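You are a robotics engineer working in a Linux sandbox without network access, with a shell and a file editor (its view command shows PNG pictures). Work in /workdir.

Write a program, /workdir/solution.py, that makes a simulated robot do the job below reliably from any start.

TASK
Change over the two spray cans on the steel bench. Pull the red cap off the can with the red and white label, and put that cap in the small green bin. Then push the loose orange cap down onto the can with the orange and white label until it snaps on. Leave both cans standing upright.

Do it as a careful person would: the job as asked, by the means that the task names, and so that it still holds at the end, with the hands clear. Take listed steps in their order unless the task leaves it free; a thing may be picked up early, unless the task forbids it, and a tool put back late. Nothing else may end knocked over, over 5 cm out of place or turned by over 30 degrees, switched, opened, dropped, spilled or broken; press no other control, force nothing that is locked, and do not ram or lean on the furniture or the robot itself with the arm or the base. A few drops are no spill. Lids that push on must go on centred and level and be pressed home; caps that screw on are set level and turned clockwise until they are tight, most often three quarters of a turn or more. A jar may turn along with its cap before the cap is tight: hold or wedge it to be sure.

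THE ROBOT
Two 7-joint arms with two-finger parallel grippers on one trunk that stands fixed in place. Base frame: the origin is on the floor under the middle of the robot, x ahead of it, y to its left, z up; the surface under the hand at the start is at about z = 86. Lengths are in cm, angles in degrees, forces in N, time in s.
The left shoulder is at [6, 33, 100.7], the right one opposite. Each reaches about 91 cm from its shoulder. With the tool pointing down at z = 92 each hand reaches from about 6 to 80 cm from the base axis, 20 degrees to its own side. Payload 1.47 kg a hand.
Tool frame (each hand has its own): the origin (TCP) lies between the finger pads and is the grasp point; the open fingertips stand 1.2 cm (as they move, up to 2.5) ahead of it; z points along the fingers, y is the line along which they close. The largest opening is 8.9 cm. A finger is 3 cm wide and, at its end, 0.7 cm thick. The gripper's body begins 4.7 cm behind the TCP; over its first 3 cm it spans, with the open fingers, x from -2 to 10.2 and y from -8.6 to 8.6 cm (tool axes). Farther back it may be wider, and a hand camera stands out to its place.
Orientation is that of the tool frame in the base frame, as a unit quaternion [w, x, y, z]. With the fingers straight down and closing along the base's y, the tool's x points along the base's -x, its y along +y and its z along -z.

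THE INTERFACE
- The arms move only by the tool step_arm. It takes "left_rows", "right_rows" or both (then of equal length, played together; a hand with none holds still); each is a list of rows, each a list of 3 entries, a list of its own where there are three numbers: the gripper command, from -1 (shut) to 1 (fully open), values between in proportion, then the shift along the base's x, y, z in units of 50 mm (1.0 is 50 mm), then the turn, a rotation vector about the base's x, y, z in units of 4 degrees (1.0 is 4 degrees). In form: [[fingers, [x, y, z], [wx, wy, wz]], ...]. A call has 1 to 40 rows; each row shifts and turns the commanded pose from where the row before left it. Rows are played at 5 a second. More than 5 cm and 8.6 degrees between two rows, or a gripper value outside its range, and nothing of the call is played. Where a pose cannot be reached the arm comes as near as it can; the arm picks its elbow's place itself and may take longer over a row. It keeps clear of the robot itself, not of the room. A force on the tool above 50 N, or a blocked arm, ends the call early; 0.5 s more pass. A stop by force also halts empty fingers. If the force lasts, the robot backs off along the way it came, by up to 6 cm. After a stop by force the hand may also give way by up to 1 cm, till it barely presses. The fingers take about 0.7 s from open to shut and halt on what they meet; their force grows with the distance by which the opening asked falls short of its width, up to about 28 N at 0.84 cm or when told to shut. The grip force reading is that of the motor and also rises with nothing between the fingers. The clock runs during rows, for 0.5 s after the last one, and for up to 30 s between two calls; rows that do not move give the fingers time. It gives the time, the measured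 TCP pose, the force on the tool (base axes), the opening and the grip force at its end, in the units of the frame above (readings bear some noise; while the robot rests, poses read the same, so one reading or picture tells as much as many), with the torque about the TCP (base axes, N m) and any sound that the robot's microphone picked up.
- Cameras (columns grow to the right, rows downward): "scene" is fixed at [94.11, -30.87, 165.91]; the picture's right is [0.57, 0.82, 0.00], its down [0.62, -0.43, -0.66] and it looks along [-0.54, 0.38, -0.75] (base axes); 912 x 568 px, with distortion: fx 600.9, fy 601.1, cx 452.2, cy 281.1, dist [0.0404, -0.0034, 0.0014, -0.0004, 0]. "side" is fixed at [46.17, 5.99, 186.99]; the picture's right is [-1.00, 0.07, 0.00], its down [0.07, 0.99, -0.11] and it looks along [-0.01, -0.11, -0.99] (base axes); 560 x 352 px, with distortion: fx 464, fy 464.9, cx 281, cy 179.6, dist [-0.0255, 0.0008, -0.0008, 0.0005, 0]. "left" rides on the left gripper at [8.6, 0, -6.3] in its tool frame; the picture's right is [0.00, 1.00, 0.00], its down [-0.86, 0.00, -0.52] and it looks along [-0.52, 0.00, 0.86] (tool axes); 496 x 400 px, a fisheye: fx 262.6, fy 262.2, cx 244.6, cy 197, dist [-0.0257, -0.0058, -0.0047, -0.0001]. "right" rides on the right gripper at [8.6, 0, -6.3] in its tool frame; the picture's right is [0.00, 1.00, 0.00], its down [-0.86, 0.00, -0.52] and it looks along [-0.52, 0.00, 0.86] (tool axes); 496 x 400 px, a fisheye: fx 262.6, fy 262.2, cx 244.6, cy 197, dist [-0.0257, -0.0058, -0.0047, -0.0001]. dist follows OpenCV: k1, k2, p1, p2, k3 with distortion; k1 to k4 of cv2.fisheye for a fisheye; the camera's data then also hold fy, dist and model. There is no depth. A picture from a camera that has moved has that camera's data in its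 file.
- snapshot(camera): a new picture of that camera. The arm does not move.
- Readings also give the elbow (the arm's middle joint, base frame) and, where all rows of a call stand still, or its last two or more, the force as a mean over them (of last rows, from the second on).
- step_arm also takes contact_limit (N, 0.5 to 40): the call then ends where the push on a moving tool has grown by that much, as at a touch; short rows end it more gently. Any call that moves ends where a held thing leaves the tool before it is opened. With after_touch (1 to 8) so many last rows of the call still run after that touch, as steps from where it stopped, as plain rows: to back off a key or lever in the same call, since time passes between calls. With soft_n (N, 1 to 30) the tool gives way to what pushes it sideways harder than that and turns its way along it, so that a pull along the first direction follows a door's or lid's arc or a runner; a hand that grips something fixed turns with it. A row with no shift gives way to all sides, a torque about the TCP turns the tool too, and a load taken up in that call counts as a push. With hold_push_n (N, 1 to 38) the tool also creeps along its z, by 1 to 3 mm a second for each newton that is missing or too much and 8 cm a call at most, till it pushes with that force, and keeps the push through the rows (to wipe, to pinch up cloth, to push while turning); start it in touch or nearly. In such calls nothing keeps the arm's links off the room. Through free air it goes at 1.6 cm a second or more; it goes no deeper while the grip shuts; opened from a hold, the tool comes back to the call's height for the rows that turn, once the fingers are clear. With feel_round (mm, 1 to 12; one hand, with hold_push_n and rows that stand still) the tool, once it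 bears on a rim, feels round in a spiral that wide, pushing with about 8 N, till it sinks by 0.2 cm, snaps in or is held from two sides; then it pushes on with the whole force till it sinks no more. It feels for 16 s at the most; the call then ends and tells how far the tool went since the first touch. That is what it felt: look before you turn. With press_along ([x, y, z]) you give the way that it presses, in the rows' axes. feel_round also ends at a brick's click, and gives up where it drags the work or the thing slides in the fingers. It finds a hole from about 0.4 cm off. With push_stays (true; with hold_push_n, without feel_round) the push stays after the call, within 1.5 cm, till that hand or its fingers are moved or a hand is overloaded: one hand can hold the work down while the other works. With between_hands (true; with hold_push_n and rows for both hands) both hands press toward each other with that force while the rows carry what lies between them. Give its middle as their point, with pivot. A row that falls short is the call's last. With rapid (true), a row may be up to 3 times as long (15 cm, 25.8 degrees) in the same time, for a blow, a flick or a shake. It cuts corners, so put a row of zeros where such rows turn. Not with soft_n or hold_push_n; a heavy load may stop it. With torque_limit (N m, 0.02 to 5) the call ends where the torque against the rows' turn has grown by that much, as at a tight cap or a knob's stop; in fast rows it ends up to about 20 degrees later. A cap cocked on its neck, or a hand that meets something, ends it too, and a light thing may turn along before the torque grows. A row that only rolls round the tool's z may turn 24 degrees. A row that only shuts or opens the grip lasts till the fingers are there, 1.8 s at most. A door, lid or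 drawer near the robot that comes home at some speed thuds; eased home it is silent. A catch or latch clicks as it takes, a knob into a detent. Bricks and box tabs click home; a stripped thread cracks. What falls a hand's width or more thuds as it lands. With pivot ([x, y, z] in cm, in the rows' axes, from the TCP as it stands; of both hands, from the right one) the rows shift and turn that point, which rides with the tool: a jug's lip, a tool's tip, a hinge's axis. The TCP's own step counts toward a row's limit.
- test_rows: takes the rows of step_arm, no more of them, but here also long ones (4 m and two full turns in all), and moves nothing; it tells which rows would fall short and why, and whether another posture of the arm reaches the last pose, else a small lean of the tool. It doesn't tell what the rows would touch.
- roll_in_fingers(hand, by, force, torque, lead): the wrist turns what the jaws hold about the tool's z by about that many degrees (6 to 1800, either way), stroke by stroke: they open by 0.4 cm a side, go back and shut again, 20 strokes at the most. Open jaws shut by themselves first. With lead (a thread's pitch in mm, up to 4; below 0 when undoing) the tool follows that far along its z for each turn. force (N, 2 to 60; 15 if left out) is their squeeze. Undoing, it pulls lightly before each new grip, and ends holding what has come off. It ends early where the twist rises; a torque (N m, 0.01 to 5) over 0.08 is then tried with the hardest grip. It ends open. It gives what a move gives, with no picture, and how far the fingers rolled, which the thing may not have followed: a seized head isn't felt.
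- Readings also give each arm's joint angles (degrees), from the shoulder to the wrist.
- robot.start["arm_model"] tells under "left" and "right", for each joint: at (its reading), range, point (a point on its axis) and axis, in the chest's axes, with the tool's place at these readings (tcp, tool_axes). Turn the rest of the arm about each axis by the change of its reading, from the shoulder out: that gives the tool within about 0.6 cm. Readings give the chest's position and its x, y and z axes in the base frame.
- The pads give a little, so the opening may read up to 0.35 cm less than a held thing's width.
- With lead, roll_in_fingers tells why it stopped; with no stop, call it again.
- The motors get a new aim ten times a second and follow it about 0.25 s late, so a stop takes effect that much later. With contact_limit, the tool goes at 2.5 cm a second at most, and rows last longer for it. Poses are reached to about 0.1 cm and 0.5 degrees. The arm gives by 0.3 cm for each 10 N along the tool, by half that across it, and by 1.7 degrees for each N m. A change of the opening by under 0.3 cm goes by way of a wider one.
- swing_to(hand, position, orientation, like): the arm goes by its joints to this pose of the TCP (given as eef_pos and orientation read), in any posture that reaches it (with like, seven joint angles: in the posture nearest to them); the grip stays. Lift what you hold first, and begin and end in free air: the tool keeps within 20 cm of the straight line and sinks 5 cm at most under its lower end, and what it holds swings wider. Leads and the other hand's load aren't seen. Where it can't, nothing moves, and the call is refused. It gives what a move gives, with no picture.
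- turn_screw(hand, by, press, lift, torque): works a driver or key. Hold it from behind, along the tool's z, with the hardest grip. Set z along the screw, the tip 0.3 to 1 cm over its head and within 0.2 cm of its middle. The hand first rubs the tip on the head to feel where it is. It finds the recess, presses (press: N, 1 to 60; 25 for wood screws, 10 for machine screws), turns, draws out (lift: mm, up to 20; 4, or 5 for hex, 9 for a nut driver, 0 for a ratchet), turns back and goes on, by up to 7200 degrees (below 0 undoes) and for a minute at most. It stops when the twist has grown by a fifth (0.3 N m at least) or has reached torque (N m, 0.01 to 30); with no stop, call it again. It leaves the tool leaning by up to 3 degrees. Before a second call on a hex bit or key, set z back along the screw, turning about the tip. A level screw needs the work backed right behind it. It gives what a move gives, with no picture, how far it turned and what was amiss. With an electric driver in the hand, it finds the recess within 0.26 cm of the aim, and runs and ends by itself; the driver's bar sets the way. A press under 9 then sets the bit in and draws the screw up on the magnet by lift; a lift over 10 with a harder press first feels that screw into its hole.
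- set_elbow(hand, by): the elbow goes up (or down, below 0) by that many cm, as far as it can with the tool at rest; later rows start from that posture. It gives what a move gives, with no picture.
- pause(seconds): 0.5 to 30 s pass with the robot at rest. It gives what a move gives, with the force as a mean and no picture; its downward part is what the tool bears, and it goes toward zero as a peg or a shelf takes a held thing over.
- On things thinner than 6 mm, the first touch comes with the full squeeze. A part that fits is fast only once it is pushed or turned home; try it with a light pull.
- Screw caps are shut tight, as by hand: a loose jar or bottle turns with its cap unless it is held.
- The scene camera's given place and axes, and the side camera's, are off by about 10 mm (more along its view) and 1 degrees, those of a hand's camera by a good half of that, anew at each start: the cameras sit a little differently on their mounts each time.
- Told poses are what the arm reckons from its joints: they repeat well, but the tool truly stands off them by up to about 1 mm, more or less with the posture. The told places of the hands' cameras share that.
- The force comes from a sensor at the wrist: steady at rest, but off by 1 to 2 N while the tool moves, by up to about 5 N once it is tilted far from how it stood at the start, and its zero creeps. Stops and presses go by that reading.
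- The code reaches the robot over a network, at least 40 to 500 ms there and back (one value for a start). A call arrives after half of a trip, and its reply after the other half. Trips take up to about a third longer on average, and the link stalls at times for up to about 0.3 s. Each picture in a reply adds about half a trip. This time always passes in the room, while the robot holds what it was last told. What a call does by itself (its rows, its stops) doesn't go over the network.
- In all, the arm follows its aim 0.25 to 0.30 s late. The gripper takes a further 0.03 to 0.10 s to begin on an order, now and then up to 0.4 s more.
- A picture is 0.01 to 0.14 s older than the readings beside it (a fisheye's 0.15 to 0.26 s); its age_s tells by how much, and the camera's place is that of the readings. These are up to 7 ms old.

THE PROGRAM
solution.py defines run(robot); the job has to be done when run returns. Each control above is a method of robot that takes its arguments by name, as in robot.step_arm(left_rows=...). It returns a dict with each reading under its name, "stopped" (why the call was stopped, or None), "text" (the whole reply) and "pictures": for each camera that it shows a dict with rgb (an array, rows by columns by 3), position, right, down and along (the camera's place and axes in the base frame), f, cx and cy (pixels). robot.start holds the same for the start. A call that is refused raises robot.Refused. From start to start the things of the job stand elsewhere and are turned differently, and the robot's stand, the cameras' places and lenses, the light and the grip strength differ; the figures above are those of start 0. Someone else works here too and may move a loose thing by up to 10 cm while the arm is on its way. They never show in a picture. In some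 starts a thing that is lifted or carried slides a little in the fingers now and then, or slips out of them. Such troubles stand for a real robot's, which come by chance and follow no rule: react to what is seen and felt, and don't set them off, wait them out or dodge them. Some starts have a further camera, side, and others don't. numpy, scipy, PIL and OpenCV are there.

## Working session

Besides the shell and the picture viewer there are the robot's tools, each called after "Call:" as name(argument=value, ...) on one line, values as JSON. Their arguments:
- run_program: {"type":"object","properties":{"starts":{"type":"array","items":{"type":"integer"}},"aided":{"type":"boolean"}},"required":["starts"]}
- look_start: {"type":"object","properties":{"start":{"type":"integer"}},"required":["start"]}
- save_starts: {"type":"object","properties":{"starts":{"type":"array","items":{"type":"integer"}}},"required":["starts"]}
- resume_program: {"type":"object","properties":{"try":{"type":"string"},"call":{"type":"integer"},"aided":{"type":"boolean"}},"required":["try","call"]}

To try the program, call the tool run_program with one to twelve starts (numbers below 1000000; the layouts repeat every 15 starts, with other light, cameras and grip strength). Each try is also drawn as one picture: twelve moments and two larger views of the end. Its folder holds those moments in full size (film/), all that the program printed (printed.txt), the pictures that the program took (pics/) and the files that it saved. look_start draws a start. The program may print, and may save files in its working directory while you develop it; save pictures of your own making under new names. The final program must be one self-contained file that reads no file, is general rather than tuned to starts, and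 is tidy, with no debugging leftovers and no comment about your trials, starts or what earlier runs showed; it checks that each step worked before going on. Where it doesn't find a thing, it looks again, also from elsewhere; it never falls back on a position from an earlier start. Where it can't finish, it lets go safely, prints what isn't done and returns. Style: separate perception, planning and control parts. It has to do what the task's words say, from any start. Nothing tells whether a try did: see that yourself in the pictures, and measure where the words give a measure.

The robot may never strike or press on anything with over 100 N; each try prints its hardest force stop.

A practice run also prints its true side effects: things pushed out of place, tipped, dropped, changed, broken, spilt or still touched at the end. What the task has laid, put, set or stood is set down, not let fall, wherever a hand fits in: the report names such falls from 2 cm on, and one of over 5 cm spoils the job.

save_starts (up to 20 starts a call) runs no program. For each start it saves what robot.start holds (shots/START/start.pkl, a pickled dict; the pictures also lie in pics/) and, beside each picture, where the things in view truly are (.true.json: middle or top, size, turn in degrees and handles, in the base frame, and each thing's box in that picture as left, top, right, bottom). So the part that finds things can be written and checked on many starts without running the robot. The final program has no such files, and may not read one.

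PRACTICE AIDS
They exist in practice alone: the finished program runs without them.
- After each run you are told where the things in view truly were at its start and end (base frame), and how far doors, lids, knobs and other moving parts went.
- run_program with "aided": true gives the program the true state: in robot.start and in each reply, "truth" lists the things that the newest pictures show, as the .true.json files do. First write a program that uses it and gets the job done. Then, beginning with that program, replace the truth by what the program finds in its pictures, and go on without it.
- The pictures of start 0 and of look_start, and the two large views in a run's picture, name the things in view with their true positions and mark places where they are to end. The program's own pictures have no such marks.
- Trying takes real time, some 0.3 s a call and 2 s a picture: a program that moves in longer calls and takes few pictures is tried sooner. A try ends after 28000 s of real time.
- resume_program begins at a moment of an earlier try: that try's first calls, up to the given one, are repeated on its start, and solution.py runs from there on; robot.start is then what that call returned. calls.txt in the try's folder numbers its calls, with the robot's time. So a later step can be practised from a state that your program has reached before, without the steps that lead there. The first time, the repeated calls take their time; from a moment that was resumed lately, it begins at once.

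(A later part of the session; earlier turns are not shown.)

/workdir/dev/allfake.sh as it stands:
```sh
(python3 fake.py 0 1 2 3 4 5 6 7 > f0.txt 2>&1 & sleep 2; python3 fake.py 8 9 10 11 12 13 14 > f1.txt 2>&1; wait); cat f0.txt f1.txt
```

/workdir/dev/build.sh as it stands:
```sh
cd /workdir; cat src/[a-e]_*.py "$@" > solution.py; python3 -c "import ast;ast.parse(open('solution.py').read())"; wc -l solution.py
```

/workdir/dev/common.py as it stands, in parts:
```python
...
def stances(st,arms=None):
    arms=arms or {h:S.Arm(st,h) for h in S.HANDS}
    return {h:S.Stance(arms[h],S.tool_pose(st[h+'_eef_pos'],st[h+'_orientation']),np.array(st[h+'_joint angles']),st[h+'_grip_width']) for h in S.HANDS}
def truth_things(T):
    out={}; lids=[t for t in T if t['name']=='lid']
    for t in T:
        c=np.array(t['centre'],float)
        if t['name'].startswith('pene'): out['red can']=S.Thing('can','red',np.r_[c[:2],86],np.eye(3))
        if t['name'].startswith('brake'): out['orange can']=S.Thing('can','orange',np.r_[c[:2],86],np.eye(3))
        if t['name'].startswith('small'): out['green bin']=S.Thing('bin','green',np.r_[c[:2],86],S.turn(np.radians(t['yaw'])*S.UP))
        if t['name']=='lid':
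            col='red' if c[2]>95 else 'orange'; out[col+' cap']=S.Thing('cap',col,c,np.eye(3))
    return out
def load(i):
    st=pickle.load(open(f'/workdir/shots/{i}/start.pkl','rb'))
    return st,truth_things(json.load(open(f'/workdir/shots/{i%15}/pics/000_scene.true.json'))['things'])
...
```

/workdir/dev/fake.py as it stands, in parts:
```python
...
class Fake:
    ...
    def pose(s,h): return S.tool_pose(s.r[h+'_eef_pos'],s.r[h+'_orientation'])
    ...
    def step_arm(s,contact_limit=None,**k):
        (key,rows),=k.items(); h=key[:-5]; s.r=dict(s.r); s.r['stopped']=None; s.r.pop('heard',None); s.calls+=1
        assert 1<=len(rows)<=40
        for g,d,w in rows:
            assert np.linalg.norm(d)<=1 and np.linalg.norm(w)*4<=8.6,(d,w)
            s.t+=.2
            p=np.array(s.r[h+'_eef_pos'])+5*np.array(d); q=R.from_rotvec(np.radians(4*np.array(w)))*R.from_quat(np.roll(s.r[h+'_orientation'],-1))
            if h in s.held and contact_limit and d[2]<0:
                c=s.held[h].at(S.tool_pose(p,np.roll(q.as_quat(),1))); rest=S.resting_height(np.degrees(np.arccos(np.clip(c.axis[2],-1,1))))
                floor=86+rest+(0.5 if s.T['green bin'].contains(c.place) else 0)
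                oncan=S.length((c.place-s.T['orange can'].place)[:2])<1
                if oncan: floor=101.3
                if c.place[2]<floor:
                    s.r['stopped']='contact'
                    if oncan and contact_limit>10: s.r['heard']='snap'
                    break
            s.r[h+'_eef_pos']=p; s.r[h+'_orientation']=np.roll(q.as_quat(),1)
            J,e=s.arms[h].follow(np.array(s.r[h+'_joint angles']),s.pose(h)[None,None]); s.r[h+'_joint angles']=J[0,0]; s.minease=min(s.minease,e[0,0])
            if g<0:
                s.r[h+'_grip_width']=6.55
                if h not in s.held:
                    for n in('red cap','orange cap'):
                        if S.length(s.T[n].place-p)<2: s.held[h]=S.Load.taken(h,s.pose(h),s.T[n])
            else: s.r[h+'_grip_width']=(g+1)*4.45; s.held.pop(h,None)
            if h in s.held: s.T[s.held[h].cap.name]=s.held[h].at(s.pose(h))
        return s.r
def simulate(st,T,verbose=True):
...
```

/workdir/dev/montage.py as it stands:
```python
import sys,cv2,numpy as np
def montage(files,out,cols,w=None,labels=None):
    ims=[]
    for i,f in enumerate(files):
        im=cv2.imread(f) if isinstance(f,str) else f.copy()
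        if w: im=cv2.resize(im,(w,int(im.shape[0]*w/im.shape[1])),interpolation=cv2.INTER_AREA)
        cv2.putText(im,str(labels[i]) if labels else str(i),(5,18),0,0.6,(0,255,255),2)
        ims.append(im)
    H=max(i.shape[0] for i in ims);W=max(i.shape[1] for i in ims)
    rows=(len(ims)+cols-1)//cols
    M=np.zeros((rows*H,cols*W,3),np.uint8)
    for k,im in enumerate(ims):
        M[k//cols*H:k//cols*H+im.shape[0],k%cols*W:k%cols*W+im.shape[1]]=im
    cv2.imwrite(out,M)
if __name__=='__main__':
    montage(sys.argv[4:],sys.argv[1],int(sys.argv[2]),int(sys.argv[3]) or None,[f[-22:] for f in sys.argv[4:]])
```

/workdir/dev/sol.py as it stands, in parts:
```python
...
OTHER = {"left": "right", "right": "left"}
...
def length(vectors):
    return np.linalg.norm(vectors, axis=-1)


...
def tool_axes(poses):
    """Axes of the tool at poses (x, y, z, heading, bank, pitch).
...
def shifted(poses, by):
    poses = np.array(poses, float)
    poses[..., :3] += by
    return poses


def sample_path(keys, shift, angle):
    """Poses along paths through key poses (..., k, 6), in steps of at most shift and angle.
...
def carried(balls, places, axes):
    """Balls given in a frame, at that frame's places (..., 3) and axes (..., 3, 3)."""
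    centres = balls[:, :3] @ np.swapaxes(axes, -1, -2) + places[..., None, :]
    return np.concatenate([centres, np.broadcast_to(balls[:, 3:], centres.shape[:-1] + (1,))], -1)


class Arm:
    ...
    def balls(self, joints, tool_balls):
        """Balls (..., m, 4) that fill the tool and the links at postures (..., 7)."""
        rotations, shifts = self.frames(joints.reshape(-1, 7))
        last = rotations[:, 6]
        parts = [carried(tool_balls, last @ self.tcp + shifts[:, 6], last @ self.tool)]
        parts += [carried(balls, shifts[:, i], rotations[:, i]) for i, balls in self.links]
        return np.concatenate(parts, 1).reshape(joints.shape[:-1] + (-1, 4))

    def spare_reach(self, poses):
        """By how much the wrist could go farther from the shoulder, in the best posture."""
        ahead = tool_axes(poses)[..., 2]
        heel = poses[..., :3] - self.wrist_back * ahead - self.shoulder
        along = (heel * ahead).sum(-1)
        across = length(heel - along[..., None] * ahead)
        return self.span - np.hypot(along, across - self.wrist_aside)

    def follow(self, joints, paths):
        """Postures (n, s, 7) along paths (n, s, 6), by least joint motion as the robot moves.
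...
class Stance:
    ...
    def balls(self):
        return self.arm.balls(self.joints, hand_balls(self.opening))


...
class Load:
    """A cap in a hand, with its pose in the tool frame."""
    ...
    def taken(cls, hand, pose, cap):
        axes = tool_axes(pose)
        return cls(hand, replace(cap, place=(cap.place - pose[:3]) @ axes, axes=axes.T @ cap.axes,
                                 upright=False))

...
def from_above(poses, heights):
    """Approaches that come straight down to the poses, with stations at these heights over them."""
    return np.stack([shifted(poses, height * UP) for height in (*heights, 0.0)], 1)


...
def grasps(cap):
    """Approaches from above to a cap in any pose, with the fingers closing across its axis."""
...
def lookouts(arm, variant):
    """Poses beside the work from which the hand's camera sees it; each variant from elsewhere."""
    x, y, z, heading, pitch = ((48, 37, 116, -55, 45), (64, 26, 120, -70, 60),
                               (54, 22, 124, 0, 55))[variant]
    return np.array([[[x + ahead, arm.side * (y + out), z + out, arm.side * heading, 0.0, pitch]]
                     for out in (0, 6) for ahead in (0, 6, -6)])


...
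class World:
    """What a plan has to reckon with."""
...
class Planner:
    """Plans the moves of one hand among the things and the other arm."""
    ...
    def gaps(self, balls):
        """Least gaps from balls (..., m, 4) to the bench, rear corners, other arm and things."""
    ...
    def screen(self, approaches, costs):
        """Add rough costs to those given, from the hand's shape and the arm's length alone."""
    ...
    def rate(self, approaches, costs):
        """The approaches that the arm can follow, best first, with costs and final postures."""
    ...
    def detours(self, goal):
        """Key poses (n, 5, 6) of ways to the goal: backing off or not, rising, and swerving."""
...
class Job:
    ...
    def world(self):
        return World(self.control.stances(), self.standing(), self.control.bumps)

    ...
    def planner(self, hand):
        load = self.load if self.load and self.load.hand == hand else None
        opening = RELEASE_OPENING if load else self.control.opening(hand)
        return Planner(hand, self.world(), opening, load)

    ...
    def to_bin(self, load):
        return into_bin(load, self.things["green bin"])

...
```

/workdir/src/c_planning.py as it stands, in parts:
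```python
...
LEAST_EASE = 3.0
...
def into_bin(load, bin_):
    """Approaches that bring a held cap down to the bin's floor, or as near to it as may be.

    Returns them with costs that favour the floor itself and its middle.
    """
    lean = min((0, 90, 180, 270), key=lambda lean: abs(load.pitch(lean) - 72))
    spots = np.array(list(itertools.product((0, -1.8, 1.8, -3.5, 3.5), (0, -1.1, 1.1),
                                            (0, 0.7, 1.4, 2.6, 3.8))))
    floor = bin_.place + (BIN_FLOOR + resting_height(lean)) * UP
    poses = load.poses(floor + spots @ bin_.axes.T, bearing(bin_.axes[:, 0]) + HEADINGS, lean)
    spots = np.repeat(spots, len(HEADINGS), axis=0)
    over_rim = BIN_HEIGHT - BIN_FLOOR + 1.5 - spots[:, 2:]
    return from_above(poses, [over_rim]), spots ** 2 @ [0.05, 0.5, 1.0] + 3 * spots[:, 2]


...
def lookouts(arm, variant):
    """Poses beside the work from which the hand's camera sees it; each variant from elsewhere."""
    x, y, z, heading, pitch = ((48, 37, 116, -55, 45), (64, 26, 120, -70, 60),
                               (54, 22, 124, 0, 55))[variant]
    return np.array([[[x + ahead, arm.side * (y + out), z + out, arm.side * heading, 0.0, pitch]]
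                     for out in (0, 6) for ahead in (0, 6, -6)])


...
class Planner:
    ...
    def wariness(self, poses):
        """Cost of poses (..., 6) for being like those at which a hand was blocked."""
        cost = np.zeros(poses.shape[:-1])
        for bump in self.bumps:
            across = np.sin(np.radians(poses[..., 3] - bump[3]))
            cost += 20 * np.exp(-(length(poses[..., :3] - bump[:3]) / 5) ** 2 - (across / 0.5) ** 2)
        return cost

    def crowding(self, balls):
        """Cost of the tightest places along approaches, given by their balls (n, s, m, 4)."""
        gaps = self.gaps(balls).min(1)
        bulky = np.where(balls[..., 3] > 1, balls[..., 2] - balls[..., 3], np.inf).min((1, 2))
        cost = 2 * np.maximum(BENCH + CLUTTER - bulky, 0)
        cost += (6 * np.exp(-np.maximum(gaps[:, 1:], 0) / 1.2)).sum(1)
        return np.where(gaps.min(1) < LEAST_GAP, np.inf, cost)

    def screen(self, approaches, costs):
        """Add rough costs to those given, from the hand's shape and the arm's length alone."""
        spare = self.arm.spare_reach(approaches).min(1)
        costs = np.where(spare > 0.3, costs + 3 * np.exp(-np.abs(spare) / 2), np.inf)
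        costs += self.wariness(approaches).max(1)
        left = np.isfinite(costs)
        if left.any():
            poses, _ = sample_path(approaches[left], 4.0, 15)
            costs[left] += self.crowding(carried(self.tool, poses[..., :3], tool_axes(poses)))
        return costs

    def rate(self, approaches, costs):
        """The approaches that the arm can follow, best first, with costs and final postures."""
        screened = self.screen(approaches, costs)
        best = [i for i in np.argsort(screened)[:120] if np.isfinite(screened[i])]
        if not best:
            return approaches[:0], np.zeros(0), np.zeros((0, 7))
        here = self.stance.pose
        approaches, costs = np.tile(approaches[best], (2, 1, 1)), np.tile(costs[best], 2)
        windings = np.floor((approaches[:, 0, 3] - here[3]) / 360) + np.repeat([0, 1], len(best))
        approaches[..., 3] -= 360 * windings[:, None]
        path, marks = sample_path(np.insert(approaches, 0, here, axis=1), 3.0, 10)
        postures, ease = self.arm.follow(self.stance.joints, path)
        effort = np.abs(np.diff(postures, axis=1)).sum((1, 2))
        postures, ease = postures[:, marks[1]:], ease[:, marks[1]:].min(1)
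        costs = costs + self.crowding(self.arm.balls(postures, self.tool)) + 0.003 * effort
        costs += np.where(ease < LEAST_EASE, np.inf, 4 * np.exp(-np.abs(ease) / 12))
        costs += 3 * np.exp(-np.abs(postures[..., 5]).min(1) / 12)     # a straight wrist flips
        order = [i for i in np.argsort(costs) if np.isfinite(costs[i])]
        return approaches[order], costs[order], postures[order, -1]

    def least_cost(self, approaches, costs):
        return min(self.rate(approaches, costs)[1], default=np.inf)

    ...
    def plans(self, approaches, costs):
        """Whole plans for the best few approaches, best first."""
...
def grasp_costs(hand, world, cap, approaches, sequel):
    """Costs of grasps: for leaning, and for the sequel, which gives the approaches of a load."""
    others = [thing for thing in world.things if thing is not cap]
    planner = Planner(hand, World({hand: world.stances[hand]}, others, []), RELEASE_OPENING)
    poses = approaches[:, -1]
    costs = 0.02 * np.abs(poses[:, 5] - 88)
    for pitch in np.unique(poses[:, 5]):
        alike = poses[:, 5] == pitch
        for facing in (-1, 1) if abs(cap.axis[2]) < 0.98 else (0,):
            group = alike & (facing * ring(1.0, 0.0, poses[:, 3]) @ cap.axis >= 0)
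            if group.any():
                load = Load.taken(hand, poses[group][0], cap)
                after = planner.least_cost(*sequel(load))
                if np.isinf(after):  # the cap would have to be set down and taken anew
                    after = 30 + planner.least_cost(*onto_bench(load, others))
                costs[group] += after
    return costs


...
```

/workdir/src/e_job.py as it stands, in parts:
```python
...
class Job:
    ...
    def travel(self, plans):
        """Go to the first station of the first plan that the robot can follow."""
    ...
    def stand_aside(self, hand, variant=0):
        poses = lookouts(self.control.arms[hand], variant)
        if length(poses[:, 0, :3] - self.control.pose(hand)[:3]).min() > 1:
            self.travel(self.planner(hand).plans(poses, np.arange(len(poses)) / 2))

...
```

```bash
cd /workdir/dev && cat > b3.py <<'E'
from common import *
import itertools
from dataclasses import replace
i=int(sys.argv[1]); st,T=load(i); stn=stances(st)
a=stn['left'].arm; print('span',a.span,a.wrist_back,a.wrist_aside,a.low,a.high)
bin_=T['green bin']; others=[t for n,t in T.items() if n!='red cap']
rng=np.random.default_rng(0)
for h in S.HANDS:
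    P=S.Planner(h,S.World({h:stn[h]},others,[]),S.RELEASE_OPENING)
    res=[]
    for pitch in (15,22,30,38,45,52,60):
        out=1.4 if pitch<55 else .3
        n=60000
        spots=np.c_[rng.uniform(-4.8,4.8,n),rng.uniform(-2.2,2.2,n),rng.uniform(0,4,n)]
        c=bin_.place+spots@bin_.axes.T+[0,0,2.8]
        poses=np.c_[c+[0,0,.8],rng.uniform(-70,70,n),np.zeros(n),np.full(n,pitch)]
        poses=S.shifted(poses,-out*S.tool_axes(poses)[...,2])
        A=S.from_above(poses,[7-spots[:,2:]])
        capgap=(S.BIN_MOUTH-np.abs(spots[:,:2])).min(1)-.15*(5.5-spots[:,2])-3.3
        k=(P.arm.spare_reach(A).min(1)>0.1)&(capgap>.3); A=A[k]; spots=spots[k]
        if not len(A): continue
        A=A[:6000]; spots=spots[:6000]
        g=P.gaps(S.carried(P.tool,A[:,-1,:3],S.tool_axes(A[:,-1]))).min(1); k=g>.35; A=A[k]; spots=spots[k]
        if not len(A): continue
        A=A[:1000]; spots=spots[:1000]
        here=stn[h].pose
        A=np.tile(A,(2,1,1)); spots=np.tile(spots,(2,1)); A[...,3]-=360*(np.floor((A[:,0,3]-here[3])/360)+np.repeat([0,1],len(A)//2))[:,None]
        path,m=S.sample_path(np.insert(A,0,here,axis=1),3,10); J,e=P.arm.follow(stn[h].joints,path)
        G=P.gaps(P.arm.balls(J[:,-1],P.tool)); e=e[:,m[1]:].min(1)
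        ok=(e>3)&(G.min(1)>.35)
        print(h,pitch,len(A),(e>3).sum(),ok.sum())
        for j in sorted(np.where(ok)[0],key=lambda j:spots[j,2])[:3]: print('    ',spots[j],A[j,-1].round(1),G[j].round(1),e[j].round(),J[j,-1].round())
E
time python3 b3.py 10
```

```text
span 64.87847247874896 24.68058400002335 7.608626132082419 [-175. -116. -175.   -3. -175.  -95. -175.] [175. 118. 175. 181. 175. 178. 175.]
left 15 92 19 8
     [3.34 0.6  3.77] [ 87.    5.5  93.7 -49.2   0.   15. ] [ 4.2 15.3 42.   0.4  0.4 13.4 18.9] 29.0 [  26.   63.  -26.   56.  118.   45. -109.]
     [ 3.23 -1.24  3.85] [ 87.6   7.5  93.8 -59.6   0.   15. ] [ 4.3 15.3 42.   5.   0.4 16.8 20.8] 15.0 [  16.   70.  -23.   42.  107.   57. -103.]
     [ 3.19 -0.61  3.94] [ 87.4   6.8  93.9 -54.5   0.   15. ] [ 4.4 15.3 42.   2.9  0.5 15.4 20.9] 24.0 [  21.   65.  -25.   51.  112.   52. -106.]
left 22 242 84 46
     [ 3.07 -0.58  3.12] [87.1  5.2 93.2 18.5  0.  22. ] [ 4.7 15.3 42.   0.6  0.4  1.9  3. ] 20.0 [ 52.  93. -91.  47.  48.  31.  50.]
     [ 2.68 -0.56  3.45] [87.5  5.2 93.6 19.2  0.  22. ] [ 4.9 15.3 42.   0.7  0.8  1.4  3.4] 16.0 [ 49.  93. -92.  43.  46.  33.  53.]
     [4.05 0.19 3.46] [86.   4.7 93.6 15.2  0.  22. ] [ 4.9 15.3 42.   1.1  0.4  2.9  3. ] 26.0 [ 57.  92. -88.  55.  52.  25.  42.]
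left 30 840 361 101
     [1.94 0.37 3.01] [ 88.5   5.5  93.3 -49.8   0.   30. ] [ 5.3 15.3 42.   0.4  0.8 14.2 18.4] 6.0 [ 22.  72. -31.  35.  91.  45. -78.]
     [2.05 0.74 3.08] [ 88.4   5.2  93.4 -51.4   0.   30. ] [ 5.4 15.3 42.   0.6  0.7 14.  18.4] 3.0 [ 21.  73. -31.  33.  90.  47. -77.]
     [2.52 0.47 3.08] [ 88.    5.5  93.4 -52.6   0.   30. ] [ 5.4 15.3 42.   1.3  0.6 14.2 18.9] 7.0 [ 22.  71. -31.  36.  91.  48. -80.]
left 38 1788 794 107
     [3.   0.04 2.69] [ 87.6   5.8  93.2 -47.7   0.   38. ] [ 5.1 15.3 42.   0.8  0.4 13.6 18.6] 6.0 [ 25.  70. -35.  37.  81.  47. -67.]
     [ 3.59 -0.08  2.89] [86.7  4.9 93.4 15.   0.  38. ] [ 5.3 15.3 42.   0.7  0.5  5.6 10.1] 7.0 [ 44.  81. -72.  37.  41.  41.  39.]
     [ 3.65 -0.3   2.89] [86.6  5.2 93.4 14.8  0.  38. ] [ 5.3 15.3 42.   0.6  0.7  5.8 10.2] 9.0 [ 45.  81. -71.  39.  41.  40.  38.]
left 45 1114 482 132
     [ 4.06 -0.59  2.84] [86.4  5.6 93.4  7.9  0.  45. ] [ 5.4 15.3 42.   0.9  0.4  8.1 13.2] 8.0 [ 43.  76. -62.  40.  43.  42.  24.]
     [ 4.09 -0.19  2.87] [86.3  5.3 93.5  4.5  0.  45. ] [ 5.4 15.3 42.   0.5  0.6  8.3 13.4] 12.0 [ 44.  75. -61.  43.  46.  39.  18.]
     [ 4.09 -0.65  2.98] [86.3  5.7 93.6  9.1  0.  45. ] [ 5.5 15.3 42.   1.2  0.4  8.  13.2] 7.0 [ 42.  76. -63.  38.  42.  43.  26.]
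left 52 26 4 4
     [ 4.19 -1.66  3.76] [ 86.5   7.1  94.5 -19.6   0.   52. ] [ 6.4 15.3 42.   2.3  0.4 12.4 17.7] 6.0 [ 33.  69. -48.  38.  56.  47. -19.]
     [ 4.32 -0.3   3.87] [ 86.2   5.7  94.6 -13.5   0.   52. ] [ 6.5 15.3 42.   2.4  0.8 11.3 16.9] 3.0 [ 35.  71. -51.  36.  52.  47.  -8.]
     [ 4.32 -0.55  3.91] [ 86.3   6.   94.6 -17.1   0.   52. ] [ 6.6 15.3 42.   2.4  0.7 11.5 17.3] 5.0 [ 34.  70. -49.  37.  54.  47. -14.]
right 15 76 0 0
right 22 168 7 6
     [ 4.12 -0.15  3.69] [86.   4.9 93.8 20.6  0.  22. ] [ 3.6 15.3 42.   3.1  0.4  1.4  6.7] 12.0 [ 44.  79. -44.  39.  81.   6. -37.]
     [ 3.92 -0.32  3.7 ] [86.2  5.  93.8 22.1  0.  22. ] [ 3.6 15.3 42.   3.4  0.5  0.8  6.9] 10.0 [ 43.  80. -43.  37.  82.   7. -40.]
     [4.34 0.47 3.79] [85.7  4.3 93.9 20.4  0.  22. ] [ 3.8 15.3 42.   3.6  0.4  1.2  6.8] 15.0 [ 45.  77. -41.  42.  84.   5. -42.]
right 30 278 83 0
right 38 40 10 0
real	0m5.479s
user	0m5.268s
sys	0m0.208s
```

```bash
cd /workdir/dev && cat > b4.py <<'E'
from fake import *
old=S.Job.stand_aside
def sa(self,hand,variant=0):
    try: old(self,hand,variant)
    except S.Trouble:
        P=self.planner(hand); print(hand,P.stance.pose,P.stance.joints, self.control.stances()[S.OTHER[hand]].pose)
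        poses=S.lookouts(P.arm,variant); r=P.rate(poses,np.zeros(len(poses))); print(r[0][:,0],r[1], P.screen(poses,np.zeros(len(poses))))
        for w in (0,-360,-720):
          g=poses[0,0]+[0,0,0,w,0,0]
          routes=P.detours(g); path,_=S.sample_path(routes,2.5,10); J,e=P.arm.follow(P.stance.joints,path); print(w,e.min(1).round()); print(J[0,-1])
          G=P.gaps(P.arm.balls(J,P.laden_tool)); print(G[0,0],G[0,-1],G.min(1)[:3])
        sys.exit()
S.Job.stand_aside=sa
simulate(*load(int(sys.argv[1])))
E
python3 b4.py 11
```

```text
   6.7s left [ 56.7   6.2  95.3 -97.8   0.    5. ] gaps [ 4.1 15.3 42.   1.   1.4 13.3 21.2 21.8] ease 37.0 J6 99.0
   2.2s right [  56.6    5.5  103.  -280.     0.    52. ] gaps [ 6.7 15.3  4.6  2.3  1.1 16.  11.7 23.4] ease 57.0 J6 52.0
   0.4s right [  78.4   -8.    90.5 -383.     0.    52. ] gaps [ 2.5 15.3 31.3  2.9  1.1  7.2 13.9] ease 37.0 J6 40.0
right [  78.42   -7.96   97.55 -383.      0.     52.  ] [ 55.82  57.61 -57.26  63.72  22.66  48.17  39.62] [ 54.  37. 116. -55.  -0.  45.]
[] [] [0.   0.   0.   0.   0.01 0.  ]
0 [ -inf  -inf  -inf  -inf  -inf  -inf  -inf  -inf  -inf  -inf  -inf  -inf  -inf  -inf  -inf  -inf  -inf  -inf  -inf  -inf  -inf  -inf  -inf  -inf  -inf  -inf  -inf  -inf  -inf  -inf  -inf  -inf  -inf
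  -inf  -inf  -inf  -inf  -inf  -inf  -inf  -inf  -inf  -inf -211.  -inf  -inf  -inf  -inf  -inf  -inf  -inf  -inf  -inf  -inf  -inf  -inf  -inf  -inf  -inf  -inf  -inf  -inf  -inf -218.  -inf  -inf
  -inf  -inf  -inf  -inf  -inf  -inf]
[  -1.82   80.36   34.2   -75.57    7.07  150.12 -411.71]
[ 6.71 15.31 31.34  7.59  4.72  4.74 11.98 16.06] [ 4.95 15.31 42.   31.72 39.94 30.74  7.44 13.7 ] [[-2.32 15.31 31.34  7.59  4.72  4.74 -0.17  2.08]
 [ 6.71 -8.23 31.34  7.59  4.72  4.74 -0.67 16.06]
 [ 6.71 -9.43 31.34  7.59  4.72  4.74 -0.23 13.27]]
-360 [ 37.  37.  37.  37.   7. -inf  37.  37. -inf -inf  37.  37.  -4.  -5.  -3.  -4.  -5. -inf  -3.  -4. -inf -inf  -2. -inf  25. -16.  37.  37. -inf   0. -inf  37. -inf   7. -27. -82. -55. -inf  30.
 -inf  35. -inf -inf -37. -inf -inf  37.  37. -inf -inf  37.  37. -inf -inf -27. -inf -inf -inf   5. -43. -inf -inf -73.  37. -inf -inf  33.  37. -inf -21.  14. -inf]
[ 66.94 -65.6  -54.03 120.4  -24.05  67.22 -36.2 ]
[ 6.71 15.31 31.34  7.59  4.72  4.74 11.98 16.06] [ 6.71 -9.44 42.   40.83 43.99 38.65 18.19 25.02] [[ 6.71 -9.44 31.34  7.59  4.72  4.67  7.55 16.06]
 [ 6.71 -9.45 31.34  7.59  4.72  4.74  7.55 16.06]
 [ 6.71 -9.38 31.34  7.59  4.72  4.67  7.55 16.06]]
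-720 [-inf -inf -inf -inf -inf -inf -inf -inf -inf -inf -inf -inf -inf -inf -inf -inf -inf -inf -inf -inf -inf -inf -inf -inf -inf -inf -inf -inf -inf -inf -inf -inf -inf -inf -inf -inf -inf -inf -inf
 -inf -inf -inf -inf -inf -inf -inf -inf -inf -inf -inf -inf -inf -inf -inf -inf -inf -inf -inf -inf -inf -inf -inf -inf -inf -inf -inf -inf -inf -inf -inf -inf -inf]
[-39.99 -21.31   9.02 117.59  48.6   83.26 267.51]
[ 6.71 15.31 31.34  7.59  4.72  4.74 11.98 16.06] [ 6.71 10.33 42.   40.83 43.99 38.65 18.19 25.02] [[ 6.71 10.33 27.98  7.59  4.72  4.59  1.6   9.58]
 [ 6.71  1.31 27.95  7.59  4.72  4.61  1.74  9.95]
 [ 1.08 15.31 27.96  7.59  4.72  4.59  1.45  9.91]]
```

```bash
cd /workdir/dev && python3 - <<'E'
import re
s=open('fake.py').read()
s=s.replace("s.r[h+'_joint angles']=J[0,0]; s.minease","(e[0,0]<3) and print('   LOW EASE',h,s.pose(h),np.round(s.r[h+'_joint angles']),J[0,0].round(),e); s.r[h+'_joint angles']=J[0,0]; s.minease")
open('fake.py','w').write(s)
E
python3 fake.py 9; ls ../runs | tail -30
```

```text
layout 9
   LOW EASE left [  47.04   28.53  119.44 -156.1     0.     75.7 ] [  93.  -16.  -73.   80.   -9.  113. -143.] [ 119.  -15. -102.   72.   -5.  116. -140.] [[-inf]]
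   8.4s left [ 37.   17.   95.3 242.7   0.    5. ] gaps [ 4.1  9.6 42.   1.   1.4 10.1 23.   6.3] ease 34.0 J6 92.0
   2.6s right [  37.    17.   102.1 -280.     0.    75. ] gaps [ 6.7 15.3  3.2  2.2  1.1 15.3 22.6 12.1] ease 53.0 J6 56.0
   0.4s right [  63.     7.1   89.6 -320.     0.    75. ] gaps [ 1.7 15.3 26.8 16.4  1.5  4.5 12.4] ease 46.0 J6 48.0
   2.0s right [  42.     5.    89.1 -200.     0.    90. ] gaps [ 1.7 15.3 20.1  4.3 13.6  5.9 10.3  1.1] ease 64.0 J6 54.0
   0.2s right [  56.1   -8.5  102.1 -220.     0.    90. ] gaps [ 6.7 15.3 31.3 20.5 12.7 10.   1.7] ease 51.0 J6 76.0
Done.
   cpu 15 robot 79 calls 46 looks 19 ease -inf
002_start0
003_start0
004_start0
005_start0
007_start0
007_start1
007_start2
007_start3
```

```bash
cd /workdir && python3 - <<'E'
s=open('src/c_planning.py').read()
old=s[s.index("    def rate(self, approaches, costs):"):s.index("    def least_cost")]
new='''    def rehearse(self, approaches, costs):
        """The approaches that the arm can follow, best first, with costs and final postures."""
        here, count = self.stance.pose, len(approaches)
        approaches, costs = np.tile(approaches, (2, 1, 1)), np.tile(costs, 2)
        windings = np.floor((approaches[:, 0, 3] - here[3]) / 360) + np.repeat([0, 1], count)
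        approaches[..., 3] -= 360 * windings[:, None]
        path, marks = sample_path(np.insert(approaches, 0, here, axis=1), 3.0, 10)
        postures, ease = self.arm.follow(self.stance.joints, path)
        effort = np.abs(np.diff(postures, axis=1)).sum((1, 2))
        postures, ease = postures[:, marks[1]:], ease[:, marks[1]:].min(1)
        costs = costs + self.crowding(self.arm.balls(postures, self.tool)) + 0.003 * effort
        costs += np.where(ease < LEAST_EASE, np.inf, 4 * np.exp(-np.abs(ease) / 12))
        costs += 3 * np.exp(-np.abs(postures[..., 5]).min(1) / 12)     # a straight wrist flips
        order = [i for i in np.argsort(costs) if np.isfinite(costs[i])]
        return approaches[order], costs[order], postures[order, -1]

    def rate(self, approaches, costs):
        """Rehearse the approaches, the most promising first, until several prove feasible."""
        costs = costs + self.wariness(approaches).max(1)
        screened = self.screen(approaches, costs)
        ranked = np.argsort(screened)[:np.isfinite(screened).sum()]
        rated = approaches[:0], np.zeros(0), np.zeros((0, 7))
        for count in np.unique(np.minimum((100, 500), len(ranked))):
            if count and len(rated[0]) < 10:
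                rated = self.rehearse(approaches[ranked[:count]], costs[ranked[:count]])
        return rated

'''
s=s.replace(old,new)
s=s.replace("        costs += self.wariness(approaches).max(1)\n        left =","        left =")
s=s.replace("""    spots = np.array(list(itertools.product((0, -1.8, 1.8, -3.5, 3.5), (0, -1.1, 1.1),
                                            (0, 0.7, 1.4, 2.6, 3.8))))""","""    spots = np.array(list(itertools.product((0, -1.4, 1.4, -2.6, 2.6, -3.5, 3.5), (0, -1.1, 1.1),
                                            (0, 0.7, 1.4, 2.1, 3.0, 3.9))))""")
s=s.replace("""    return np.array([[[x + ahead, arm.side * (y + out), z + out, arm.side * heading, 0.0, pitch]]
                     for out in (0, 6) for ahead in (0, 6, -6)])""","""    changes = np.array(list(itertools.product((0, 6, -6), (0, 6), (0, 30, -30))))
    poses = [[[x + ahead, arm.side * (y + out), z + out, arm.side * (heading + swing), 0.0, pitch]]
             for ahead, out, swing in changes]
    return np.array(poses), np.abs(changes) @ [0.1, 0.25, 0.1]""")
s=s.replace('''    """Poses beside the work from which the hand's camera sees it; each variant from elsewhere."""''','''    """Poses beside the work from which the hand's camera sees it, and their costs.

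    Each variant looks from elsewhere.
    """''')
open('src/c_planning.py','w').write(s)
s=open('src/e_job.py').read()
s=s.replace("""        poses = lookouts(self.control.arms[hand], variant)
        if length(poses[:, 0, :3] - self.control.pose(hand)[:3]).min() > 1:
            self.travel(self.planner(hand).plans(poses, np.arange(len(poses)) / 2))""","""        poses, costs = lookouts(self.control.arms[hand], variant)
        if length(poses[:, 0, :3] - self.control.pose(hand)[:3]).min() > 1:
            self.travel(self.planner(hand).plans(poses, costs))""")
open('src/e_job.py','w').write(s)
E
cd dev; time bash allfake.sh | awk '/layout/{n=0} n++<9'
```

```text
layout 0
   9.7s right [  49.    12.    95.3 -273.7    0.     9. ] gaps [ 4.8 14.2 25.9  0.8  1.   5.   3.4  1.2] ease 35.0 J6 73.0
   3.6s left [ 49.   12.  102.1 -80.    0.   75. ] gaps [ 6.7 11.5  3.   2.2  1.1  9.9 20.4 12.4] ease 63.0 J6 61.0
   0.6s left [ 70.    8.2  89.6 -57.    0.   75. ] gaps [ 1.7 15.3 40.2  8.1  1.5 16.2 18. ] ease 44.0 J6 56.0
   2.2s right [  42.     0.    89.1 -250.     0.    90. ] gaps [ 1.7 15.3 25.7  4.7 17.3 11.3 13.5  1.1] ease 61.0 J6 52.0
   0.3s right [  59.   -14.8  102.1 -280.     0.    90. ] gaps [ 6.7 15.3 37.6 18.8 21.3 13.2  1.7] ease 50.0 J6 77.0
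Done.
   cpu 18 robot 76 calls 46 looks 19 ease 34
layout 1
   9.1s left [ 52.4  13.8  95.3 -82.5   0.    5. ] gaps [ 4.1 11.5 42.   1.   1.4  3.1 18.9 12.9] ease 29.0 J6 97.0
   2.8s right [  52.4   13.6  102.4 -270.     0.    60. ] gaps [ 6.7 15.3  3.9  2.2  1.1  9.4 13.  16.5] ease 42.0 J6 55.0
   0.5s right [  69.6    9.    89.9 -345.     0.    60. ] gaps [ 1.9 15.3 22.7  4.4  1.4  4.2 15.3] ease 43.0 J6 33.0
   2.2s right [  37.     0.    89.1 -240.     0.    90. ] gaps [ 1.7 13.1 26.5  8.7 22.3 18.6  7.8  1.1] ease 53.0 J6 50.0
   0.4s right [  50.5  -10.3  102.1 -260.     0.    90. ] gaps [ 6.7 15.3 31.9 13.6 21.4 14.5  1.7] ease 67.0 J6 73.0
Done.
   cpu 17 robot 77 calls 46 looks 19 ease 28
layout 2
   9.2s left [ 47.4  12.   95.3 -96.9   0.    5. ] gaps [ 4.1 14.8 42.   1.   1.4  8.2 17.2  8.8] ease 26.0 J6 108.0
   2.8s right [  47.5   11.3  103.  -260.     0.    52. ] gaps [ 6.7 15.3  4.5  2.3  1.1 13.1  9.7 12.6] ease 58.0 J6 57.0
   0.5s right [  72.     9.1   90.5 -294.     0.    52. ] gaps [ 2.5 15.3 29.3 12.4  1.2  2.8 16.4] ease 34.0 J6 43.0
   2.1s left [  42.     0.    89.1 -110.     0.    90. ] gaps [ 1.7 15.3 25.7  3.8 21.9 12.1  2.8  1.1] ease 61.0 J6 52.0
   0.3s left [  47.4  -10.   102.1 -110.     0.    90. ] gaps [ 6.7 15.3 13.2 16.1 26.7 21.4  1.7] ease 36.0 J6 80.0
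Done.
   cpu 17 robot 78 calls 46 looks 19 ease 26
layout 3
   8.1s left [ 45.7  17.   95.3 -92.    0.    5. ] gaps [ 4.1  9.5 42.   1.   1.4  7.8 17.7  8.5] ease 23.0 J6 107.0
   3.1s right [ 45.7  16.9 102.4 100.    0.   60. ] gaps [ 6.7 15.3  3.8  2.2  1.1 12.2 11.2 12.3] ease 47.0 J6 55.0
   0.5s right [67.3  8.5 89.9 59.   0.  60. ] gaps [ 1.9 15.3 26.8 11.3  1.2  4.  14.3] ease 49.0 J6 35.0
   2.1s left [  42.     5.    89.1 -120.     0.    90. ] gaps [ 1.7 13.4 31.2  3.2 16.   8.6  2.1  1.1] ease 54.0 J6 50.0
   0.3s left [  45.7   -5.   102.1 -120.     0.    90. ] gaps [ 6.7 15.3 19.7 15.4 21.3 17.6  1.7] ease 53.0 J6 76.0
Done.
   cpu 16 robot 76 calls 46 looks 19 ease 23
layout 4
   6.4s right [  59.4   21.8   95.3 -304.3    0.     5. ] gaps [ 4.1 15.3 12.5  1.   1.4  5.3  4.6  4.1] ease 10.0 J6 38.0
   2.8s left [  59.4   21.9  102.4 -100.     0.    60. ] gaps [ 6.7 15.3  3.3  2.2  1.1 15.  24.2 23.1] ease 43.0 J6 86.0
   0.5s left [ 77.8   7.   89.9 -62.    0.   60. ] gaps [ 1.9 15.3 42.   1.1  1.2 15.5 18.8] ease 25.0 J6 61.0
   2.3s right [  37.     5.    89.1 -220.     0.    90. ] gaps [ 1.7 15.3 22.7 16.  31.8 16.7 12.6  1.1] ease 62.0 J6 52.0
   0.3s right [  55.3   -7.1  102.1 -240.     0.    90. ] gaps [ 6.7 15.3 29.7 20.1 20.5 14.8  1.7] ease 51.0 J6 76.0
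Done.
   cpu 14 robot 79 calls 46 looks 19 ease 10
layout 5
   6.8s left [ 59.3  11.7  95.3 -91.8   0.    5. ] gaps [ 4.1 15.3 42.   1.   1.4 16.9 12.5 13.2] ease 37.0 J6 103.0
   2.4s right [  58.9   10.7  103.  -290.     0.    38. ] gaps [ 6.7 15.3  4.3  2.3  1.1 21.8  3.6 15.8] ease 64.0 J6 36.0
   0.4s right [  89.4   -6.    91.9 -327.     0.    38. ] gaps [ 3.8 15.3 42.  17.4  0.4  4.5 16.9] ease 5.0 J6 33.0
   2.1s right [  42.     0.    89.1 -240.     0.    90. ] gaps [ 1.7 15.3 26.9  8.7 38.2 33.3  8.6  1.1] ease 61.0 J6 52.0
   0.3s right [  58.7   -4.8  102.1 -260.     0.    90. ] gaps [ 6.7 15.3 27.1  7.9 24.7 20.3  1.7] ease 36.0 J6 81.0
Done.
   cpu 14 robot 76 calls 46 looks 19 ease 5
layout 6
   6.6s left [ 59.7   8.4  95.3 275.4   0.    5. ] gaps [ 4.1 15.3 42.   1.   1.4 14.3  8.2  9.6] ease 37.0 J6 101.0
   2.3s right [  60.1    7.3  102.8 -250.     0.    30. ] gaps [ 6.7 15.3  4.2  2.3  1.1 14.1  2.4 14.3] ease 25.0 J6 94.0
   0.3s right [  86.8    2.3   92.4 -316.     0.    30. ] gaps [ 4.4 15.3 38.5  9.5  0.4  0.7 16.6] ease 9.0 J6 35.0
   2.1s left [ 42.    5.   89.1 240.    0.   75. ] gaps [ 1.5 12.9 32.3  7.2 33.7 25.   6.3  1.1] ease 53.0 J6 51.0
   0.3s left [ 57.5  -4.7 102.1 300.    0.   75. ] gaps [ 6.7 15.3 22.3  6.7 24.  14.7  1.6] ease 47.0 J6 63.0
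Done.
   cpu 14 robot 76 calls 46 looks 19 ease 9
layout 7
   8.4s left [  50.    12.    95.3 -105.5    0.     5. ] gaps [ 4.1 15.3 42.   1.   1.4  7.4 16.5  9.8] ease 29.0 J6 119.0
   3.3s right [ 50.   11.8 102.4  90.    0.   60. ] gaps [ 6.7 15.3  3.7  2.2  1.1 11.8 11.2 13. ] ease 52.0 J6 53.0
   0.5s right [70.8 -3.8 89.9 82.   0.  60. ] gaps [ 1.9 15.3 37.3 17.6  1.4  8.9 18. ] ease 39.0 J6 58.0
   2.0s right [ 42.    0.   89.1 100.    0.   90. ] gaps [ 1.7 15.3 24.7  4.8 17.6 11.5  3.8  1.1] ease 61.0 J6 52.0
   0.3s right [ 50.  -10.  102.1  80.    0.   90. ] gaps [ 6.7 15.3 31.6 11.7 16.4 10.1  1.7] ease 68.0 J6 73.0
Done.
   cpu 16 robot 76 calls 46 looks 19 ease 28
layout 8
   9.9s left [ 51.7   2.   95.3 -94.2   0.    5. ] gaps [ 4.1 15.3 38.6  1.   1.4  2.3 13.3  8.6] ease 32.0 J6 88.0
   3.5s right [  51.7    2.   102.1 -270.     0.    75. ] gaps [ 6.7 15.3  3.3  2.2  1.1  8.8 10.2 12.7] ease 48.0 J6 67.0
   0.5s right [  68.1   -0.    89.6 -293.     0.    75. ] gaps [ 1.7 15.3 34.7  4.7  1.5  6.  20.7] ease 35.0 J6 62.0
   2.2s right [  37.    -5.    89.1 -220.     0.    90. ] gaps [ 1.7  9.6 30.2  5.2 21.9 15.8  8.8  1.1] ease 46.0 J6 49.0
   0.3s right [  51.7  -15.7  102.1 -250.     0.    90. ] gaps [ 6.7 15.3 37.9  9.1 17.2 10.8  1.7] ease 70.0 J6 72.0
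Done.
   cpu 19 robot 77 calls 46 looks 19 ease 24
layout 9
   LOW EASE left [  47.04   28.53  119.44 -156.1     0.     75.7 ] [  93.  -16.  -73.   80.   -9.  113. -143.] [ 119.  -15. -102.   72.   -5.  116. -140.] [[-inf]]
   10.6s left [ 37.   17.   95.3 242.7   0.    5. ] gaps [ 4.1  9.6 42.   1.   1.4 10.1 23.   6.3] ease 34.0 J6 92.0
   3.7s right [  37.    17.   102.1 -280.     0.    75. ] gaps [ 6.7 15.3  3.2  2.2  1.1 15.3 22.6 12.1] ease 53.0 J6 56.0
   0.7s right [  63.     7.1   89.6 -320.     0.    75. ] gaps [ 1.7 15.3 26.8 16.4  1.5  4.5 12.4] ease 46.0 J6 48.0
   2.4s right [  42.     5.    89.1 -200.     0.    90. ] gaps [ 1.7 15.3 20.1  4.3 13.6  5.9 10.3  1.1] ease 64.0 J6 54.0
   0.3s right [  56.1   -8.5  102.1 -220.     0.    90. ] gaps [ 6.7 15.3 31.3 20.5 12.7 10.   1.7] ease 51.0 J6 76.0
Done.
   cpu 20 robot 79 calls 46 looks 19 ease -inf
layout 10
   5.7s left [ 68.9  10.9  95.3 -89.4   0.    5. ] gaps [ 4.1 15.3 42.   1.   1.4  6.5 16.9 20.5] ease 47.0 J6 106.0
   2.3s right [ 68.4  10.1 103.   60.    0.   45. ] gaps [ 6.7 15.3  3.6  2.3  1.1 12.9  9.4 21.4] ease 36.0 J6 39.0
   0.4s right [55.7  4.4 90.  90.   0.  45. ] gaps [ 2.  15.3 27.1  6.1 17.2  5.1  3.5] ease 65.0 J6 50.0
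   4.6s left [  55.7    5.4   89.4 -114.6    0.    90. ] gaps [ 2.  15.3 28.5  6.   1.1 17.7  9.1  7. ] ease 60.0 J6 60.0
   0.4s left [  55.7    5.4   89.1 -110.     0.    90. ] gaps [ 1.4 15.3 30.2  5.7 18.1  9.9  6.8] ease 67.0 J6 60.0
   4.6s left [  55.7    5.4   89.4 -107.9    0.    90. ] gaps [ 2.  15.3 28.2  5.2  1.1 17.5  9.7  6.5] ease 60.0 J6 61.0
   0.4s left [  55.7    5.4   89.1 -110.     0.    90. ] gaps [ 1.4 15.3 30.2  5.7 18.1  9.9  6.8] ease 67.0 J6 60.0
   4.5s left [  55.7    5.4   89.4 -111.4    0.    90. ] gaps [ 2.  15.3 28.4  5.6  1.1 17.6  9.4  6.7] ease 60.0 J6 61.0
layout 11
   8.4s left [ 56.7   6.2  95.3 -97.8   0.    5. ] gaps [ 4.1 15.3 42.   1.   1.4 13.3 21.2 21.8] ease 37.0 J6 99.0
   2.8s right [  56.6    5.5  103.  -280.     0.    52. ] gaps [ 6.7 15.3  4.6  2.3  1.1 16.  11.7 23.4] ease 57.0 J6 52.0
   0.5s right [  78.4   -8.    90.5 -383.     0.    52. ] gaps [ 2.5 15.3 31.3  2.9  1.1  7.2 13.9] ease 37.0 J6 40.0
   2.4s left [  32.5   -9.4   90.  -130.     0.    52. ] gaps [ 2.3 15.3 17.8  9.8 34.  17.9  6.3  1.1] ease 58.0 J6 57.0
   0.3s left [  48.8  -18.2  103.  -100.     0.    52. ] gaps [ 6.7 15.3 12.5 13.4 24.9 17.9  1.7] ease 52.0 J6 57.0
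Done.
   cpu 16 robot 80 calls 46 looks 19 ease 31
layout 12
   9.0s left [ 56.   10.1  95.3 265.4   0.    5. ] gaps [ 4.1 15.4 42.   1.   1.4 11.2 16.3 23.8] ease 34.0 J6 106.0
   3.8s right [  56.    10.   102.4 -280.     0.    60. ] gaps [ 6.7 15.3  3.9  2.2  1.1 14.  11.8 25. ] ease 44.0 J6 56.0
   0.6s right [  68.1  -12.3   89.9 -321.     0.    60. ] gaps [ 1.9 15.3 42.  14.9  1.4  5.4 19.9] ease 74.0 J6 31.0
   2.2s left [ 32.  -10.   89.1 220.    0.   90. ] gaps [ 1.7 15.4 15.6 21.4 27.1 15.   5.3  1.1] ease 65.0 J6 53.0
   0.3s left [ 45.8  -9.9 102.1 230.    0.   90. ] gaps [ 6.7 15.4 16.7 16.6 17.3 11.   1.7] ease 41.0 J6 79.0
Done.
   cpu 18 robot 76 calls 46 looks 19 ease 33
layout 13
   4.4s left [  72.2   21.7   95.3 -439.7    0.     5. ] gaps [ 4.1 15.3 42.   1.   1.4 14.6 13.8 21.7] ease 45.0 J6 95.0
   2.0s right [ 71.6  20.6 102.8  60.    0.   30. ] gaps [ 6.7 15.3  3.1  2.3  1.1 13.8  6.1 13.6] ease 15.0 J6 24.0
   0.3s right [89.3 -5.2 92.4  5.   0.  30. ] gaps [ 4.4 15.3 37.8 18.7  0.8  1.6 12.9] ease 21.0 J6 10.0
   2.3s left [  47.3    5.7   90.  -470.     0.    52. ] gaps [ 2.3 15.3 34.4 14.3 32.1 27.6 12.6  1.1] ease 55.0 J6 60.0
   0.2s left [  72.1    3.6  103.  -420.     0.    52. ] gaps [ 6.7 15.3 39.5  8.4 16.2 12.2  1.7] ease 43.0 J6 49.0
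Done.
   cpu 11 robot 79 calls 46 looks 19 ease 15
layout 14
   7.6s right [58.9  6.5 95.3 56.7  0.   5. ] gaps [ 4.1 13.  27.3  1.   1.4  5.4  1.2  3.8] ease 25.0 J6 60.0
   2.8s left [  58.9    6.5  102.1 -100.     0.    75. ] gaps [ 6.7 15.3  2.9  2.2  1.1  9.7 14.  14.3] ease 32.0 J6 76.0
   0.3s left [75.5  7.9 89.6 -8.   0.  75. ] gaps [ 1.7 15.3 36.8  4.5  1.5 16.5 21.7] ease 23.0 J6 60.0
   1.9s right [ 42.    0.   89.1 120.    0.   90. ] gaps [ 1.7 15.3 30.2  6.  22.9 19.2 13.   1.1] ease 61.0 J6 52.0
   0.3s right [ 58.9 -14.5 102.1  90.    0.   90. ] gaps [ 6.7 15.3 42.  10.7 22.8 12.4  1.7] ease 50.0 J6 77.0
Done.
   cpu 15 robot 77 calls 46 looks 19 ease 15
real	2m28.570s
user	4m27.686s
sys	0m3.929s
```

```bash
cd /workdir/dev && cat > b5.py <<'E'
from fake import *
def pull(self):
    w=self.world(); cap=self.things['red cap']; others=[t for t in w.things if t is not cap]
    for h in S.HANDS:
        P=S.Planner(h,S.World({h:w.stances[h]},others,[]),S.RELEASE_OPENING); print(h,P.stance.joints)
        G=S.grasps(cap)[:,-1]
        for p in (30,38,45,52):
            L=S.Load.taken(h,G[G[:,5]==p][0],cap); A,c=self.to_bin(L); sc=P.screen(A,c); k=np.isfinite(sc)
            if not k.any(): continue
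            r=P.rehearse(A[k],c[k]); print(p,k.sum(),len(r[0]),r[0][:2,-1],r[1][:2])
    sys.exit()
S.Job.pull_red_cap=pull
simulate(*load(int(sys.argv[1])))
E
python3 b5.py 10
```

```text
left [ 33.34 -18.19 -47.76 110.61  30.88  67.55 -78.34]
30 42 8 [[ 87.17   6.14  94.2  -57.     0.    30.  ]
 [ 87.3    7.24  94.2  -57.     0.    30.  ]] [34.92 35.25]
38 52 7 [[ 86.75   4.88  93.46  13.     0.    38.  ]
 [ 87.07   5.93  94.36 -47.     0.    38.  ]] [30.   34.57]
45 33 6 [[ 87.09   5.68  94.42 -37.     0.    45.  ]
 [ 87.23   6.77  94.42 -37.     0.    45.  ]] [35.49 36.75]
right [ 32.17 -17.72 -46.94 110.51  31.48  67.85 -78.78]
30 4 0 [] []
```

```bash
cd /workdir && sed -i 's/after = 30 + planner/after = 60 + planner/' src/c_planning.py && cd dev && python3 fake.py 10 | head; cd ..; bash dev/build.sh dev/wrap.py
```

```text
layout 10
   5.4s right [68.9 10.9 95.3 54.9  0.   5. ] gaps [ 4.1 15.3 25.3  1.   1.4  8.5  1.5  4.9] ease 28.0 J6 51.0
   1.9s left [ 68.7  12.  103.  -80.    0.   38. ] gaps [ 6.7 15.3  2.5  2.3  1.1 12.7 17.3 23.2] ease 43.0 J6 80.0
   0.2s left [ 87.1   5.9  94.4 -47.    0.   38. ] gaps [ 6.3 15.3 42.   1.4  0.9 13.3 18.8] ease 13.0 J6 49.0
Trying again: no clear way was found.
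Trying again: no clear way was found.
Trying again: no clear way was found.
Trying again: no clear way was found.
Trying again: no clear way was found.
Trying again: no clear way was found.
1486 solution.py
```

```bash
cd /workdir/dev && sed -i 's/poses=S.lookouts(P.arm,variant);/poses=S.lookouts(P.arm,variant)[0];/; s/for w in (0,-360,-720)/for w in (0,)/' b4.py && python3 b4.py 10
```

```text
   5.4s right [68.9 10.9 95.3 54.9  0.   5. ] gaps [ 4.1 15.3 25.3  1.   1.4  8.5  1.5  4.9] ease 28.0 J6 51.0
   1.9s left [ 68.7  12.  103.  -80.    0.   38. ] gaps [ 6.7 15.3  2.5  2.3  1.1 12.7 17.3 23.2] ease 43.0 J6 80.0
   0.3s left [ 87.1   5.9  94.4 -47.    0.   38. ] gaps [ 6.3 15.3 42.   1.4  0.9 13.3 18.8] ease 13.0 J6 49.0
Trying again: no clear way was found.
Trying again: no clear way was found.
Trying again: no clear way was found.
Trying again: no clear way was found.
Trying again: no clear way was found.
Trying again: no clear way was found.
Trying again: no clear way was found.
Not done: the red cap is not in the bin; the orange cap is not snapped on.
   cpu 33 robot 49 calls 28 looks 18 ease 13
```

```bash
cd /workdir/dev && python3 - <<'E'
s=open('fake.py').read()
s=s.replace("s.held.pop(h,None)","L=s.held.pop(h,None); L and L.cap.colour=='red' and s.T['red cap'].place.__setitem__(2,88.8)")
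open('fake.py','w').write(s)
E
python3 fake.py 10; cd ..; bash dev/build.sh dev/wrap.py
```

```text
layout 10
   5.4s right [68.9 10.9 95.3 54.9  0.   5. ] gaps [ 4.1 15.3 25.3  1.   1.4  8.5  1.5  4.9] ease 28.0 J6 51.0
   2.0s left [ 68.7  12.  103.  -80.    0.   38. ] gaps [ 6.7 15.3  2.5  2.3  1.1 12.7 17.3 23.2] ease 43.0 J6 80.0
   0.2s left [ 87.1   5.9  94.4 -47.    0.   38. ] gaps [ 6.3 15.3 42.   1.4  0.9 13.3 18.8] ease 13.0 J6 49.0
   2.3s right [ 42.1  -0.1  89.4 120.    0.   60. ] gaps [ 1.6 15.3 29.3 16.5 33.4 29.7 15.4  1.1] ease 58.0 J6 58.0
   0.3s right [ 68.5 -10.3 102.4  60.    0.   60. ] gaps [ 6.7 15.3 41.9 14.5 21.1 14.4  1.6] ease 51.0 J6 60.0
Done.
   cpu 12 robot 74 calls 46 looks 19 ease 13
1486 solution.py
```

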